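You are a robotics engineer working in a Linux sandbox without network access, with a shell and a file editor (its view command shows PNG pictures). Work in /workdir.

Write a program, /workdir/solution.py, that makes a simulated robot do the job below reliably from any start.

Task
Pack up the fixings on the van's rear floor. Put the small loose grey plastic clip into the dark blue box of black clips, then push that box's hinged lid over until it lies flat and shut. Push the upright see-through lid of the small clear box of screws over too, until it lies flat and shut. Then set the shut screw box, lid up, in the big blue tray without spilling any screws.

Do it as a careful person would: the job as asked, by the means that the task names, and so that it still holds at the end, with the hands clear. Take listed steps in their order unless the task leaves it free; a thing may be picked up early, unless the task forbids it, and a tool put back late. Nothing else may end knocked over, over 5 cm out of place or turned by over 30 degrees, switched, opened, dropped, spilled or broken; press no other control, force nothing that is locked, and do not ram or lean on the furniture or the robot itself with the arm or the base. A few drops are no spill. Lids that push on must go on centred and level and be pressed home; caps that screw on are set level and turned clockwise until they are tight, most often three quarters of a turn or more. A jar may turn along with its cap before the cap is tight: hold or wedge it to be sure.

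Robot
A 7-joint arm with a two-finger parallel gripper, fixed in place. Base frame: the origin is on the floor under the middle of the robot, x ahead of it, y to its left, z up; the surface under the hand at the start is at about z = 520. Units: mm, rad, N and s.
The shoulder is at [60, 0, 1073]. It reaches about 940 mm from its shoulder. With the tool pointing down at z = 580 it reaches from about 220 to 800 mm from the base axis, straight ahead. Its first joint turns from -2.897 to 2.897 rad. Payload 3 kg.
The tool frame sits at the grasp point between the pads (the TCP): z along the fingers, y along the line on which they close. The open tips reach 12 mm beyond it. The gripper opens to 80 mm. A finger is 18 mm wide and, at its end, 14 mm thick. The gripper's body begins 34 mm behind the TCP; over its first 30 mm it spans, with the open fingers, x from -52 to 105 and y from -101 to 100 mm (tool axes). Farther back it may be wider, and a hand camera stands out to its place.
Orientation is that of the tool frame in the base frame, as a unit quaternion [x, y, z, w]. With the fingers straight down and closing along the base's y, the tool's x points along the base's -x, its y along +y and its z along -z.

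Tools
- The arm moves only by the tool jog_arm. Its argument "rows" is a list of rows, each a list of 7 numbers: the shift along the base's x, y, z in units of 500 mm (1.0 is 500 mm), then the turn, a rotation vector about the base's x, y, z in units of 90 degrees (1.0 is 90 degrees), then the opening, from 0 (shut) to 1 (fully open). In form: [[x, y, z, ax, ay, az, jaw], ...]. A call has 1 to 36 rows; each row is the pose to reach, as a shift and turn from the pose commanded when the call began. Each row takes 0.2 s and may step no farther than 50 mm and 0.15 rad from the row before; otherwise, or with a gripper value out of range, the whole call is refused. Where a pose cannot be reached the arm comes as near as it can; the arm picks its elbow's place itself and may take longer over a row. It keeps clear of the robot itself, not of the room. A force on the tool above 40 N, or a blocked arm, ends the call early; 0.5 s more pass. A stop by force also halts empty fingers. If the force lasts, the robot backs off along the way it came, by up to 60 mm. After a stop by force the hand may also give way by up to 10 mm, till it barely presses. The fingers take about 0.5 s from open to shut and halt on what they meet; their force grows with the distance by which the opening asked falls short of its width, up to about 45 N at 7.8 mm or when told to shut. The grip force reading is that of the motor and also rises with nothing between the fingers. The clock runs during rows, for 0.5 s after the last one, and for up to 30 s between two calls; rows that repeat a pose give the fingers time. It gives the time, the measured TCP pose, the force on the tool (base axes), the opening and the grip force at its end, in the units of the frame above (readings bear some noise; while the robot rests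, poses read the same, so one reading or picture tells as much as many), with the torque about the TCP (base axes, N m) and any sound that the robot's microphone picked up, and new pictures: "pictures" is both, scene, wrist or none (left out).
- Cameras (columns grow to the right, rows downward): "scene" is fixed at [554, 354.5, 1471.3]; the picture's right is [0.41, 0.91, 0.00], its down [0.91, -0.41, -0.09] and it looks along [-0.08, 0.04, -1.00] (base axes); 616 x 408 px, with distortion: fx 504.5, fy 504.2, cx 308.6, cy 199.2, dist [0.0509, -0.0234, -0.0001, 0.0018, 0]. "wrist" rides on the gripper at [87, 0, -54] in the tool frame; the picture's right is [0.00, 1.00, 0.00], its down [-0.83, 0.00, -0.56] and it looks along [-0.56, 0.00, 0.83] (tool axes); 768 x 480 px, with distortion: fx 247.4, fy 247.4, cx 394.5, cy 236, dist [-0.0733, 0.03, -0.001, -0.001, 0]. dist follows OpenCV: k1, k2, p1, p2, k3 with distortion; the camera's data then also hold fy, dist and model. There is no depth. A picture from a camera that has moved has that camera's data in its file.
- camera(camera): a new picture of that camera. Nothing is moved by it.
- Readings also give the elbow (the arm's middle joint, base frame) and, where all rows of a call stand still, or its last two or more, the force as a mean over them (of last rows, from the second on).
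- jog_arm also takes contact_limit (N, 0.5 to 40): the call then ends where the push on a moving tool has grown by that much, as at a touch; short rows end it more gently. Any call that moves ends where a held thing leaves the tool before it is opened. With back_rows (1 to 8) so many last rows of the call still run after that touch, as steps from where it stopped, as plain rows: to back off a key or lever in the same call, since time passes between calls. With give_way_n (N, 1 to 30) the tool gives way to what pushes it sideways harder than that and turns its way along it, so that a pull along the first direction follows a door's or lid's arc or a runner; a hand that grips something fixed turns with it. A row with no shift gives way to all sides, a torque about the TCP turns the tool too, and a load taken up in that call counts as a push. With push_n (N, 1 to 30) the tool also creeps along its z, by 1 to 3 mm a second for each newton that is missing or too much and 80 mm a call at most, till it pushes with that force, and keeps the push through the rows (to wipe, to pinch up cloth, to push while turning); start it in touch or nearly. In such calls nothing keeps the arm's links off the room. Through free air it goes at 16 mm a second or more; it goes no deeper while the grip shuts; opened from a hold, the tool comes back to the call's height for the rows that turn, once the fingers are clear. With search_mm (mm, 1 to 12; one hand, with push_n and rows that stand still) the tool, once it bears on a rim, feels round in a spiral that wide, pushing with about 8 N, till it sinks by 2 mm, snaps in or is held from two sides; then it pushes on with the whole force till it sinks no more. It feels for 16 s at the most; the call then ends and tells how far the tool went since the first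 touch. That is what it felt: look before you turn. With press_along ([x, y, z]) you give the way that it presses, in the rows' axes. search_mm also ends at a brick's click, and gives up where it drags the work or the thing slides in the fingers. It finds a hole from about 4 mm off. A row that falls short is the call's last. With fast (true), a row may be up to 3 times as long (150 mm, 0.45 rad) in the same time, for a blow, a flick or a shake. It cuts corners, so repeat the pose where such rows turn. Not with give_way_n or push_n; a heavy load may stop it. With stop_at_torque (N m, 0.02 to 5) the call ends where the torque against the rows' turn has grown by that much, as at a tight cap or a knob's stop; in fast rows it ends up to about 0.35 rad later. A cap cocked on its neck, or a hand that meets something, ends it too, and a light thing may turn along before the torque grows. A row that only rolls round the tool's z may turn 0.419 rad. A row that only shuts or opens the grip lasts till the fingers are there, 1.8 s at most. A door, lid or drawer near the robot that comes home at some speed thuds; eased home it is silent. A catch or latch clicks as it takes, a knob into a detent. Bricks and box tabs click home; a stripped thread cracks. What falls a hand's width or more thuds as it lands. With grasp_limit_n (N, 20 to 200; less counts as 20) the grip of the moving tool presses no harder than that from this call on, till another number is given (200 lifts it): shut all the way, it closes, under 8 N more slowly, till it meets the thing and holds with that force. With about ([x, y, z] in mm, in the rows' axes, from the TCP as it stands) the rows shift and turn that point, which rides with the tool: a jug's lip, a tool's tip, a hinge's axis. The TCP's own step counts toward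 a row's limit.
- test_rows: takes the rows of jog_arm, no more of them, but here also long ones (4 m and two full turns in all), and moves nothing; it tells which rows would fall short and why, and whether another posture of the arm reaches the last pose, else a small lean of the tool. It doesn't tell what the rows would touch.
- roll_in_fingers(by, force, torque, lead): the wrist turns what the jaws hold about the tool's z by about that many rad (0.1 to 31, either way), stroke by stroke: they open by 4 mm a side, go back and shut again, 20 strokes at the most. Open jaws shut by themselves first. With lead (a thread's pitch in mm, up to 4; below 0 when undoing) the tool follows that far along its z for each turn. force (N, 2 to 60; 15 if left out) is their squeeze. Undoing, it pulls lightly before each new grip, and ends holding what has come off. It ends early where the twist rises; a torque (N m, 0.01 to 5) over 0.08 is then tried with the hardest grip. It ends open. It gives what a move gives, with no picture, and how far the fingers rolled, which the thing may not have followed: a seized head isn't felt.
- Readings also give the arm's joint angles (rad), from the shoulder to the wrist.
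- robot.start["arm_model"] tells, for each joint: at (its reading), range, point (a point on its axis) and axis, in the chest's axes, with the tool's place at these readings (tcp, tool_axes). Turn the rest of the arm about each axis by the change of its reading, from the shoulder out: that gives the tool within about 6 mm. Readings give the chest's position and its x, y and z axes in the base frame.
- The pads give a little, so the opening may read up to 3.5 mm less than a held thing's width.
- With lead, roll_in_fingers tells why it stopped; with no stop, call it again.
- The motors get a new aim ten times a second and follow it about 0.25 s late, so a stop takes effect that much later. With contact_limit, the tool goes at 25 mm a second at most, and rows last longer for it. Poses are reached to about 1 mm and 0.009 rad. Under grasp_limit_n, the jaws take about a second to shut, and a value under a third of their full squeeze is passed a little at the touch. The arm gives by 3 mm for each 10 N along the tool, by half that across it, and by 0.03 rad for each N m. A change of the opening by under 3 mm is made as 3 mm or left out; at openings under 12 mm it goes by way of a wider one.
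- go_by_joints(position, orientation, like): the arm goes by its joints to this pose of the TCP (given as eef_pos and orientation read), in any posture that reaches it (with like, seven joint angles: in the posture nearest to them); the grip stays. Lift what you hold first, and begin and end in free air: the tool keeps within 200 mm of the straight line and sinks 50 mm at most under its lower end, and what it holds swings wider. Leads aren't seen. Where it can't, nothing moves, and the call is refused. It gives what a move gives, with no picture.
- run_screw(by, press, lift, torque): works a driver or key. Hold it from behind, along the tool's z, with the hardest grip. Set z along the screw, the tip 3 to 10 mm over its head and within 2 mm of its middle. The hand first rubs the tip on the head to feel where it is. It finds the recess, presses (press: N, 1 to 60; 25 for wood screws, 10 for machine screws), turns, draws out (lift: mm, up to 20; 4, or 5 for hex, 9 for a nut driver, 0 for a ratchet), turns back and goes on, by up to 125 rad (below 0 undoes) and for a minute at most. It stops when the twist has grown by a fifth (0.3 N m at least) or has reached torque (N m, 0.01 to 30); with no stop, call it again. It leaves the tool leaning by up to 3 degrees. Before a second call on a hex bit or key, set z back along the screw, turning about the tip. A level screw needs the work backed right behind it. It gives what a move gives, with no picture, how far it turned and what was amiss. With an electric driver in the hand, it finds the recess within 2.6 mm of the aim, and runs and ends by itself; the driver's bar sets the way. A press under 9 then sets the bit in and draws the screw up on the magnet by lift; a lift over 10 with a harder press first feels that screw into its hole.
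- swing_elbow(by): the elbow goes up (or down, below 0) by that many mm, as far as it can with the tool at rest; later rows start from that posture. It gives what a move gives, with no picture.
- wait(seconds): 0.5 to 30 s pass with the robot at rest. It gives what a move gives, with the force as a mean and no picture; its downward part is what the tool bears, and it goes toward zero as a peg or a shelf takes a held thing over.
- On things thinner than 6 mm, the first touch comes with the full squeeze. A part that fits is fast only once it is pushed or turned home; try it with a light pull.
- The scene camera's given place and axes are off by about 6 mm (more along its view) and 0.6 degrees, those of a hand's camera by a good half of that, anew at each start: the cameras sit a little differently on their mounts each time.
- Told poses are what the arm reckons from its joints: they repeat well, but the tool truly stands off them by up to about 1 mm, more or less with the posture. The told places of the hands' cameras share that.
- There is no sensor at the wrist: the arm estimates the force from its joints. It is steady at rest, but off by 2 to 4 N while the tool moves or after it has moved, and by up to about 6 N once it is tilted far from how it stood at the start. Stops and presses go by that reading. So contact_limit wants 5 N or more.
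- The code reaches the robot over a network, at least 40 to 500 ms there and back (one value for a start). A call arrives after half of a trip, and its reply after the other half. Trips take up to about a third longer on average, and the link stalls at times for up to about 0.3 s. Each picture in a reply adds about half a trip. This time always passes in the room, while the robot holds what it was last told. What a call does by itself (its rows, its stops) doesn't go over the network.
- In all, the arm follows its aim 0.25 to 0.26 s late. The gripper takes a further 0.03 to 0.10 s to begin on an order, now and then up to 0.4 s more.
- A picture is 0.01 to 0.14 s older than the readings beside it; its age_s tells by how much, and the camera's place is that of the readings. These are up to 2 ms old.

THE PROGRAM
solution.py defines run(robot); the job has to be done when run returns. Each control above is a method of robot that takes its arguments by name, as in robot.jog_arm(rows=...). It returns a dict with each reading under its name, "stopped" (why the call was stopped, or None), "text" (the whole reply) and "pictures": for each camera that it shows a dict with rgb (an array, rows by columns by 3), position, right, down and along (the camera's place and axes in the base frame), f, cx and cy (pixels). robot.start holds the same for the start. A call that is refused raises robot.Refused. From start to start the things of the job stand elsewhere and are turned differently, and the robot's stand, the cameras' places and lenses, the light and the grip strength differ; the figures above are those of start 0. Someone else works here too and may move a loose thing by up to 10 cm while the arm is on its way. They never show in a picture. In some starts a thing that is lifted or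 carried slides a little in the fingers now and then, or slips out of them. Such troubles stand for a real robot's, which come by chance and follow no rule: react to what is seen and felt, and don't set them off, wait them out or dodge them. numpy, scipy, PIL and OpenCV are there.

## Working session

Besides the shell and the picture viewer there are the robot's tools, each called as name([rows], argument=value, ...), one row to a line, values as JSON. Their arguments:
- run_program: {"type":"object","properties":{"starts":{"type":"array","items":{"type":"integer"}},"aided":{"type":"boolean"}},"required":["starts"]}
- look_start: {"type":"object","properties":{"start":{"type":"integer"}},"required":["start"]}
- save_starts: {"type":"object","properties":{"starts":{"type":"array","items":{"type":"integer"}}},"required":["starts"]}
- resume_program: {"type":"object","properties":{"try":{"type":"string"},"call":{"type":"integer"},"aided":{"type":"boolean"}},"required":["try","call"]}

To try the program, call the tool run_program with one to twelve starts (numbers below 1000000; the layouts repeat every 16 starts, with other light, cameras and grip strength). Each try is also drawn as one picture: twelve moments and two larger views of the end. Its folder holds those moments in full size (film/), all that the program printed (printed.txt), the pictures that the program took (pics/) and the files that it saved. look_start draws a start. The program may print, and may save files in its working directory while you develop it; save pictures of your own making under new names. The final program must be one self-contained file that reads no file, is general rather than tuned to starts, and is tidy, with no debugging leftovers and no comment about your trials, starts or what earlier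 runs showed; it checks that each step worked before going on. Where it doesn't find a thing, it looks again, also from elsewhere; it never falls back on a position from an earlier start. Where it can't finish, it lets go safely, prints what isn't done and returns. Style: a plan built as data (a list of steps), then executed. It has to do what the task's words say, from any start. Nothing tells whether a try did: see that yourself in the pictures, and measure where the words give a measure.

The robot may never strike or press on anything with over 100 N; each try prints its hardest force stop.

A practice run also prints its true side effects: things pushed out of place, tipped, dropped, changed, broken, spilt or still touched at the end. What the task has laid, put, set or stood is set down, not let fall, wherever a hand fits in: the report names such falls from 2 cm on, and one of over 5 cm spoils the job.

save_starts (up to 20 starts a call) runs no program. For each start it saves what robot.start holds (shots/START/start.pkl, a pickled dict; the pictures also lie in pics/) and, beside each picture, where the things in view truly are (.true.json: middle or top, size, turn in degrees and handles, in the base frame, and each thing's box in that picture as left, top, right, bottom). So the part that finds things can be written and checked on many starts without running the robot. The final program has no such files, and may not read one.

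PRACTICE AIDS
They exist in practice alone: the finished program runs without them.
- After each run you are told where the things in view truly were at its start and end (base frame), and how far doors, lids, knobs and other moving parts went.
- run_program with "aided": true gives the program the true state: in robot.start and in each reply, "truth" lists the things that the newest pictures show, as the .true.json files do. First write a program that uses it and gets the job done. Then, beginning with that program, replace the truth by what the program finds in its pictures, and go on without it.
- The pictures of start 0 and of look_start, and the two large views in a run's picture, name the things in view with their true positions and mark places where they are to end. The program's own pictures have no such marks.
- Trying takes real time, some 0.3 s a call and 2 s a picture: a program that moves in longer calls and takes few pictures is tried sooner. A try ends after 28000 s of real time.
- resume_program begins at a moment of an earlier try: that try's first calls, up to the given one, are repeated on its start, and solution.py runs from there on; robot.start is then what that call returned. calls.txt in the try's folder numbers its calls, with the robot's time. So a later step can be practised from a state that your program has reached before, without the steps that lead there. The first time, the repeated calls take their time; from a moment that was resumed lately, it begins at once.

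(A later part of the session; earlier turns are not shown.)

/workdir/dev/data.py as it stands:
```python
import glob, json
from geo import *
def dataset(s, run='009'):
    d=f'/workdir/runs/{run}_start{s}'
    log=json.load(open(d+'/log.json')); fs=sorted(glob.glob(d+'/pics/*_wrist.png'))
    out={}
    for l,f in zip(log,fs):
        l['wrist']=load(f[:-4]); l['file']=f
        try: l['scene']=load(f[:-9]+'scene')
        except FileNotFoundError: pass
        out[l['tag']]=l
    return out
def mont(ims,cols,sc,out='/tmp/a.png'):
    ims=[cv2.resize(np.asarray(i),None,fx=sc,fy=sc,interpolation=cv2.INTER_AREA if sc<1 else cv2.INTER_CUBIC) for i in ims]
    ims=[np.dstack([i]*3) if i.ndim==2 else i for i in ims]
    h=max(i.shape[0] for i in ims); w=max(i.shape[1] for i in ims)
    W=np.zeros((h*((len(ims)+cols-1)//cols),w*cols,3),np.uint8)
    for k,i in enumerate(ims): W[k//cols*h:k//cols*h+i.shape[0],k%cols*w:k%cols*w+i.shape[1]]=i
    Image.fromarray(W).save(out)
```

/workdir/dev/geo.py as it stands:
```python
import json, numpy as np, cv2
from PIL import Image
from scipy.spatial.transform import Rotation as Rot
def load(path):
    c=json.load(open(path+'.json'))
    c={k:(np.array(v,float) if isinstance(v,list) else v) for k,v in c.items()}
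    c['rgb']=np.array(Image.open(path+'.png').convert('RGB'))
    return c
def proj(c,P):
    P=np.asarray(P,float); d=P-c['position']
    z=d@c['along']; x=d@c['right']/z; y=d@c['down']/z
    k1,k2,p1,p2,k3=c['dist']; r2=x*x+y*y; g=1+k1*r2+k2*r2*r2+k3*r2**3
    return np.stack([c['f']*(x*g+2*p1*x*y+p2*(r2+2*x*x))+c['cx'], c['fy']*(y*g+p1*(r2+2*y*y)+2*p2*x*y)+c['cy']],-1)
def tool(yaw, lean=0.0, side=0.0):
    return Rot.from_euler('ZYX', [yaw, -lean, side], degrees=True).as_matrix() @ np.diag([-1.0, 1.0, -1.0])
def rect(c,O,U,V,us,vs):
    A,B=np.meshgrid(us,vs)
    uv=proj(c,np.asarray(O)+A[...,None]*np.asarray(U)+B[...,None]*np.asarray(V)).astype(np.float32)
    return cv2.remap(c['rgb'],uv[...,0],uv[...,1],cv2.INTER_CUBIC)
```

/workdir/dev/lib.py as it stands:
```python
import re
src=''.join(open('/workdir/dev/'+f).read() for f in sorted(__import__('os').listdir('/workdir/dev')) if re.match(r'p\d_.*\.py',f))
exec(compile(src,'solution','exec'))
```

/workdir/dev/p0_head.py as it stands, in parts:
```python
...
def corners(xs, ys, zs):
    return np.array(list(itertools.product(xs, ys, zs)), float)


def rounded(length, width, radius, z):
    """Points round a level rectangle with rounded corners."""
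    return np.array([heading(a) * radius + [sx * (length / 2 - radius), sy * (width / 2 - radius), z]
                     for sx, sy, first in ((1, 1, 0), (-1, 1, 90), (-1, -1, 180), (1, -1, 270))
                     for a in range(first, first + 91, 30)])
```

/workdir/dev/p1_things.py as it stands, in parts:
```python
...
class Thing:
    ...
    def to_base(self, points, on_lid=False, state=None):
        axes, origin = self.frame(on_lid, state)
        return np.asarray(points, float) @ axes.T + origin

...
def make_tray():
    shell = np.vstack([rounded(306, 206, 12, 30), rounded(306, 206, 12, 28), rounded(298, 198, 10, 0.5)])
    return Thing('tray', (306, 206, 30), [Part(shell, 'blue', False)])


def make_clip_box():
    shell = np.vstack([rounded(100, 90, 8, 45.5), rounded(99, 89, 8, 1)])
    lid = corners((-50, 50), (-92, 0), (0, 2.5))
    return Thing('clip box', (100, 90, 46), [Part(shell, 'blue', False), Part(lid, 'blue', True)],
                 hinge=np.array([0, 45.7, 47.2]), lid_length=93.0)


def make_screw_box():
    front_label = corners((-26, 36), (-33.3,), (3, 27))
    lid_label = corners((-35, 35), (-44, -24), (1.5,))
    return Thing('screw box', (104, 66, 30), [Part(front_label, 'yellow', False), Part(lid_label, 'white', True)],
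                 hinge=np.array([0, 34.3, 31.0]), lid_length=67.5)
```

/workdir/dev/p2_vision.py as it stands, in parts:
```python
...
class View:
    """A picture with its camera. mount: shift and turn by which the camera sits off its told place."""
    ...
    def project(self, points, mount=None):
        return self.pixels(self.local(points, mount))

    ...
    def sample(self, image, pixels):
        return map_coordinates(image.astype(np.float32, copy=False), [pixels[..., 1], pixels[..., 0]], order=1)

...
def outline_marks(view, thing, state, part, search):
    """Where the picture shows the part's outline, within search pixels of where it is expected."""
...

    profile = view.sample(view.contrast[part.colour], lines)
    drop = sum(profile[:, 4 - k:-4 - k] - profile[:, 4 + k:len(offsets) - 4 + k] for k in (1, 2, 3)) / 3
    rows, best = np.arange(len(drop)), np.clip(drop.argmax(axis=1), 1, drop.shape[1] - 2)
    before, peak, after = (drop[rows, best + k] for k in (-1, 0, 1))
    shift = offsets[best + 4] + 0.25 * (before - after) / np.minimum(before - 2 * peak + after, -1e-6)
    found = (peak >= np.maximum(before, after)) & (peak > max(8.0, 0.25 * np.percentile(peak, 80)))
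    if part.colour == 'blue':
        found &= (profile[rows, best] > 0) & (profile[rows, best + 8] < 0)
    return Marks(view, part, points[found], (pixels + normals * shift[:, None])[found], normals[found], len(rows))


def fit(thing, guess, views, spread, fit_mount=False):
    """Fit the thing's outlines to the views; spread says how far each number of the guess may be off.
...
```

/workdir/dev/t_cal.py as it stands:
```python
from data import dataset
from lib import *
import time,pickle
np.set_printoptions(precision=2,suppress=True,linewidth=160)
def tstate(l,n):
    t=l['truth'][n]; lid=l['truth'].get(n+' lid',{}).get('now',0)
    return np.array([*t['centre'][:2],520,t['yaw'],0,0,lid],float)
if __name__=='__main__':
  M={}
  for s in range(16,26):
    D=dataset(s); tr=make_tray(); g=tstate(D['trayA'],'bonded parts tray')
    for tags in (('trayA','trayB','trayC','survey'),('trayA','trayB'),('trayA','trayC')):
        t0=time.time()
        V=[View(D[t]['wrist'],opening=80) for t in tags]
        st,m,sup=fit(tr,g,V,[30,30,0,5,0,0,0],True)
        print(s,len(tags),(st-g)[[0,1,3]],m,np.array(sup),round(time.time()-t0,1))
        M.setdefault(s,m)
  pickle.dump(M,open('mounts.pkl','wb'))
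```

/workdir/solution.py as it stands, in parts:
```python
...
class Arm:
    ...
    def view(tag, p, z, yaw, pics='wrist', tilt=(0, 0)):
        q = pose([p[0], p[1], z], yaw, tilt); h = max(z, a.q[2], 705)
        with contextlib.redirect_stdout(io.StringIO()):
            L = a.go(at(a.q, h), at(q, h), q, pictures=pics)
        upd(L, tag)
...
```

View /tmp/a.png

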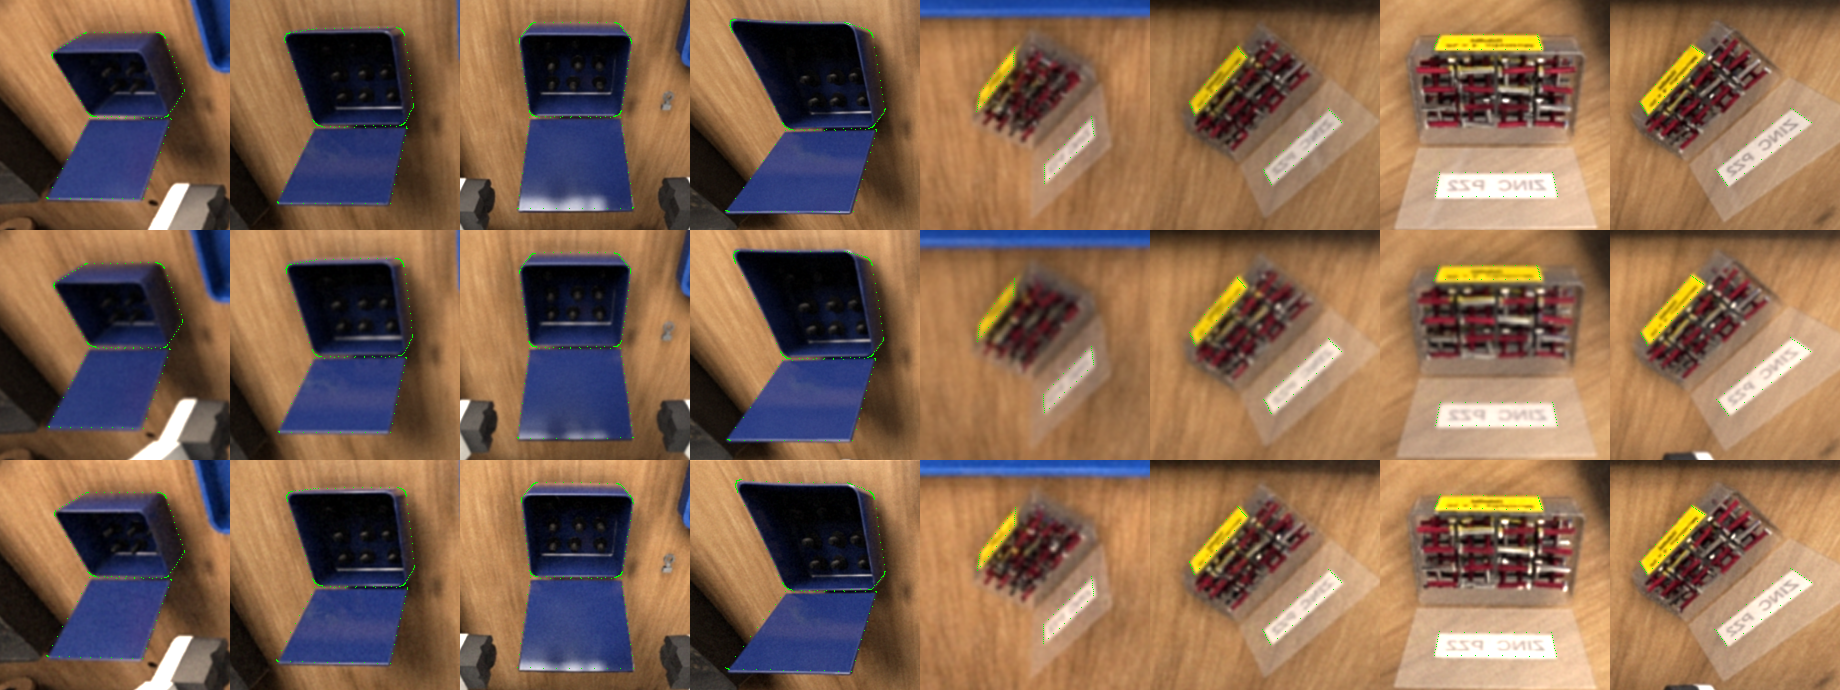

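```bash
cd /workdir/dev; python - <<'E'
s=open('p2_vision.py').read()
s=s.replace("""        found &= (profile[rows, best] > 0) & (profile[rows, best + 8] < 0)
""","""        warmth = view.sample(view.warmth, lines)
        found &= (warmth[rows, best] < 0.1) & (warmth[rows, best + 8] > warmth[rows, best] + 0.1)
""")
open('p2_vision.py','w').write(s)
E
cat > t_shape2.py <<'E'
from data import dataset,mont
from lib import *
from t_cal import tstate
import pickle
from scipy.optimize import minimize
np.set_printoptions(precision=2,suppress=True,linewidth=160)
M=pickle.load(open('mounts.pkl','rb'))
VV=[]
for s in (16,18,19,20,21,22,24):
    D=dataset(s)
    tr=make_tray(); g=tstate(D['trayA'],'bonded parts tray'); off=fit(tr,g,[View(D[t]['wrist'],M[s],80) for t in ('trayA','trayB')],[30,30,0,5,0,0,0])[0]-g; off[3]=0
    for t in ('trayA','survey','cbox','clipA','sbox','clipB'):
        VV.append((View(D[t]['wrist'],M[s],80),tstate(D[t],'clip box')+off,tstate(D[t],'screw box')+off))
def cost(th,k,i):
    c=0;n=0
    for v in VV:
        st=v[k]; m=outline_marks(v[0],th,st,th.parts[i],4)
        if m and len(m.points):
            r=((v[0].project(th.to_base(m.points,m.part.on_lid,st))-m.pixels)*m.normals).sum(1); c+=np.log1p(r**2).sum(); n+=len(r)
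    return c/n
def descend(f,p):
    p=np.array(p,float); best=f(p)
    for step in (1,.5,.25):
        for it in range(6):
            ch=False
            for i in range(len(p)):
                for d in (step,-step):
                    q=p.copy(); q[i]+=d; c=f(q)
                    if c<best: best,p,ch=c,q,True; break
            if not ch: break
    print(p,best); return p
cb=make_clip_box(); sb=make_screw_box()
def f(p):
    cb.parts=[Part(np.vstack([rounded(p[0],p[1],p[5],p[2]),rounded(p[3],p[4],p[5],1)]),'blue',False),cb.parts[1]]; return cost(cb,1,0)
f(descend(f,[100,90,45.5,99,89,8]))
def f(p):
    cb.parts=[cb.parts[0],Part(corners((-p[0],p[0]),(p[1],p[2]),(p[3],p[4])),'blue',True)]; return cost(cb,1,1)
f(descend(f,[50,-92,0,0,2.5]))
def f(p):
    sb.parts=[Part(corners(p[:2],(p[2],),p[3:5]),'yellow',False),sb.parts[1]]; return cost(sb,2,0)
f(descend(f,[-26,36,-33.3,3,27]))
def f(p):
    sb.parts=[sb.parts[0],Part(corners(p[:2],p[2:4],(p[4],)),'white',True)]; return cost(sb,2,1)
f(descend(f,[-35,35,-44,-24,1.5]))
E
time python t_shape2.py
```

```text
[99.5  91.   45.5  97.   87.    6.75] 0.43468107485219243
[ 49.5 -86.5  -1.    0.    1. ] 0.18921960795235232
[-27.25  35.   -33.55   3.75  28.75] 0.2880032626942586
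[-35.25  34.75 -45.   -24.75   1.5 ] 0.14626758360413444
real	0m20.052s
user	0m19.559s
sys	0m0.526s
```

```bash
cd /workdir/dev; sed -i 's/c+=np.log1p(r\*\*2).sum(); n+=len(r)/c+=np.log1p(r**2).sum()+3*(m.tried-len(r)); n+=m.tried/' t_shape2.py; sed -i 's/f(descend(f,\[50,-92,0,0,2.5\]))/f(descend(f,[50,-90,0,0,1.5]))/' t_shape2.py; python t_shape2.py; cat > t_ov3.py <<'E'
from t_box import *
import glob,json
from geo import load
ims=[]
for f in sorted(glob.glob('../runs/006_start4/pics/*_wrist.png'))[8::2]:
    ims.append(cv2.putText(load(f[:-4])['rgb'].copy(),f[-13:-10],(5,30),0,1,(0,255,0),2))
mont(ims,5,.48)
E
rm -f /tmp/a.png; python t_ov3.py
```

```text
[99.5  91.   45.5  98.25 86.5   7.  ] 1.1050209849439319
[ 49.5  -94.75   5.25   0.     1.  ] 0.2453864721462587
[-27.25  35.   -33.55   4.    28.5 ] 0.3065522542125035
[-35.25  34.75 -45.   -24.75   1.5 ] 0.14820889817311125
```

View /tmp/a.png

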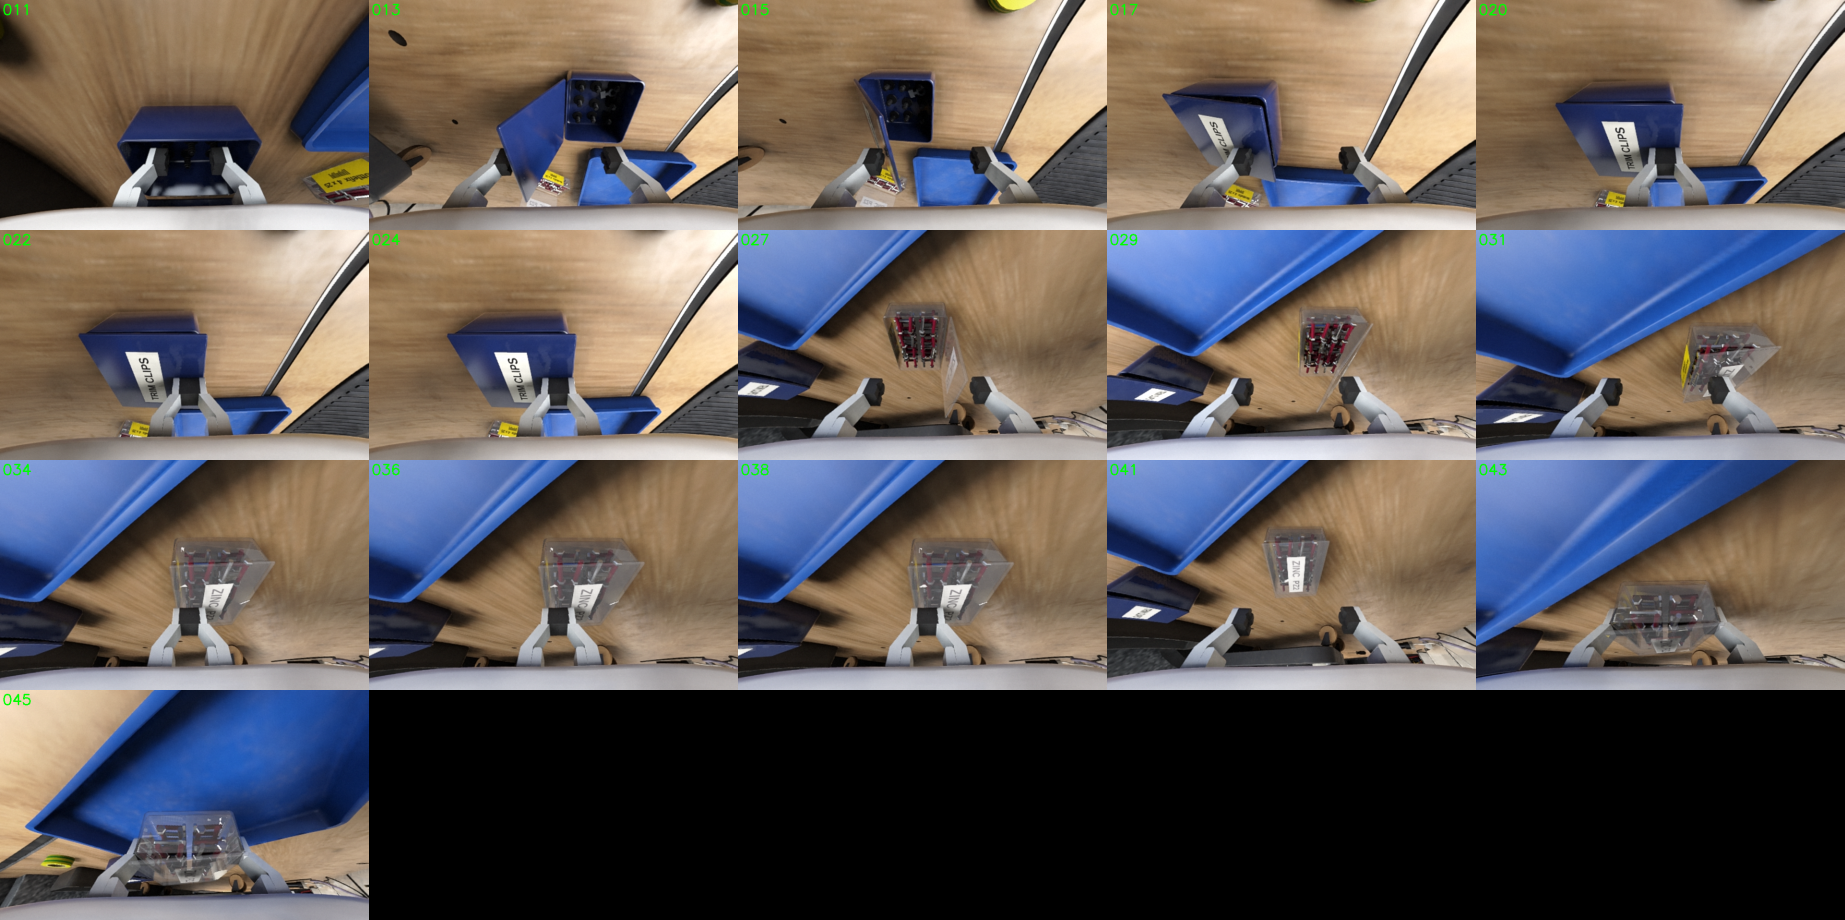

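```bash
cd /workdir/dev; python - <<'E'
import json
for s in (0,1):
  for t in json.load(open(f'../shots/{s}/pics/000_scene.true.json'))['things']:
    if t['name'] not in ('screw','trim clip'): print({k:v for k,v in t.items() if k not in('box',)})
E
cat > t_col.py <<'E'
from t_box import *
from geo import load
ims=[]
fs=['../runs/006_start4/pics/040_wrist','../runs/006_start4/pics/050_wrist','../runs/006_start4/pics/012_wrist']
import glob,os
print([os.path.basename(f)[:3] for f in sorted(glob.glob('../runs/006_start4/pics/*_wrist.png'))])
V=[View(load(f),opening=80) for f in fs if os.path.exists(f+'.png')]+[View(dataset(s)[t]['wrist'],opening=80) for s,t in ((16,'survey'),(20,'sbox'),(23,'trayA'))]
for v in V:
    r,g,b=np.moveaxis(v.rgb,2,0); wood=(v.warmth>.25)&(v.usable>0); lev=np.median(g[wood])
    white=(np.abs(v.warmth-.03)<.12)&(b>1.15*lev)
    im=np.clip(v.rgb,0,255).astype(np.uint8)
    m=np.zeros_like(im); m[v.masks['blue']]=(0,0,255); m[v.masks['yellow']]=(255,255,0); m[v.masks['red']]=(255,0,0); m[white]=255; m[v.usable==0]//=3
    ims+= [im,m]; print(lev)
mont(ims,4,.6)
E
rm -f /tmp/a.png; python t_col.py
```

```text
{'name': 'curtain clip', 'centre': [617.0, 476.0, 523.0], 'size': [14.0, 26.0, 6.0], 'yaw': -45.0, 'tilt': 0, 'foot_top_z': [520.0, 526.0]}
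{'name': 'clip box', 'centre': [665.0, 354.0, 543.0], 'size': [100.0, 90.0, 46.0], 'yaw': -45.0, 'tilt': 0, 'foot_top_z': [520.0, 566.0]}
{'name': 'clip box lid', 'centre': [710.0, 399.0, 612.0], 'handles': [[721.0, 409.0, 655.0]], 'moves': 'turns', 'axis': [-0.71, 0.71, 0.0], 'pivot': [697.0, 386.0, 567.0], 'now': 110.0, 'shut_open': [0.0, 110.0]}
{'name': 'screw box lid', 'centre': [538.0, 624.0, 585.0], 'handles': [[538.0, 625.0, 618.0]], 'moves': 'turns', 'axis': [-0.98, -0.21, 0.0], 'pivot': [538.0, 624.0, 551.0], 'now': 90.0, 'shut_open': [0.0, 150.0]}
{'name': 'screw box', 'centre': [545.0, 590.0, 535.0], 'size': [104.0, 66.0, 30.0], 'yaw': 12.0, 'tilt': 0, 'foot_top_z': [520.0, 550.0]}
{'name': 'bonded parts tray', 'top': [403.0, 460.0, 523.0], 'size': [280.0, 180.0], 'yaw': -45.0}
{'name': 'insulating tape', 'centre': [679.0, 170.0, 529.0], 'size': [54.0, 51.0, 19.0], 'yaw': -45.0, 'tilt': 0, 'foot_top_z': [520.0, 539.0]}
{'name': 'bonded parts tray', 'centre': [403.0, 460.0, 535.0], 'size': [300.0, 200.0, 30.0], 'yaw': -45.0, 'tilt': 0, 'foot_top_z': [520.0, 550.0]}
{'name': 'curtain clip', 'centre': [773.0, 0.0, 523.0], 'size': [14.0, 26.0, 6.0], 'yaw': -90.0, 'tilt': 0, 'foot_top_z': [520.0, 526.0]}
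{'name': 'clip box', 'centre': [720.0, -120.0, 543.0], 'size': [100.0, 90.0, 46.0], 'yaw': -90.0, 'tilt': 0, 'foot_top_z': [520.0, 566.0]}
{'name': 'clip box lid', 'centre': [784.0, -120.0, 612.0], 'handles': [[799.0, -120.0, 655.0]], 'moves': 'turns', 'axis': [0.0, 1.0, 0.0], 'pivot': [766.0, -120.0, 567.0], 'now': 110.0, 'shut_open': [0.0, 110.0]}
{'name': 'screw box lid', 'centre': [822.0, 161.0, 585.0], 'handles': [[822.0, 161.0, 618.0]], 'moves': 'turns', 'axis': [-0.84, 0.54, 0.0], 'pivot': [822.0, 160.0, 551.0], 'now': 90.0, 'shut_open': [0.0, 150.0]}
{'name': 'screw box', 'centre': [803.0, 132.0, 535.0], 'size': [104.0, 66.0, 30.0], 'yaw': -33.0, 'tilt': 0, 'foot_top_z': [520.0, 550.0]}
{'name': 'bonded parts tray', 'top': [610.0, 140.0, 523.0], 'size': [280.0, 180.0], 'yaw': -90.0}
{'name': 'bonded parts tray', 'centre': [610.0, 140.0, 535.0], 'size': [300.0, 200.0, 30.0], 'yaw': -90.0, 'tilt': 0, 'foot_top_z': [520.0, 550.0]}
{'name': 'insulating tape', 'centre': [600.0, -260.0, 529.0], 'size': [54.0, 51.0, 19.0], 'yaw': -90.0, 'tilt': 0, 'foot_top_z': [520.0, 539.0]}
['000', '001', '002', '003', '007', '008', '009', '010', '011', '012', '013', '014', '015', '016', '017', '018', '020', '021', '022', '023', '024', '026', '027', '028', '029', '030', '031', '032', '034', '035', '036', '037', '038', '040', '041', '042', '043', '044', '045', '050']
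132.58755
137.13017
103.18106
68.49254
78.92329
104.067955
```

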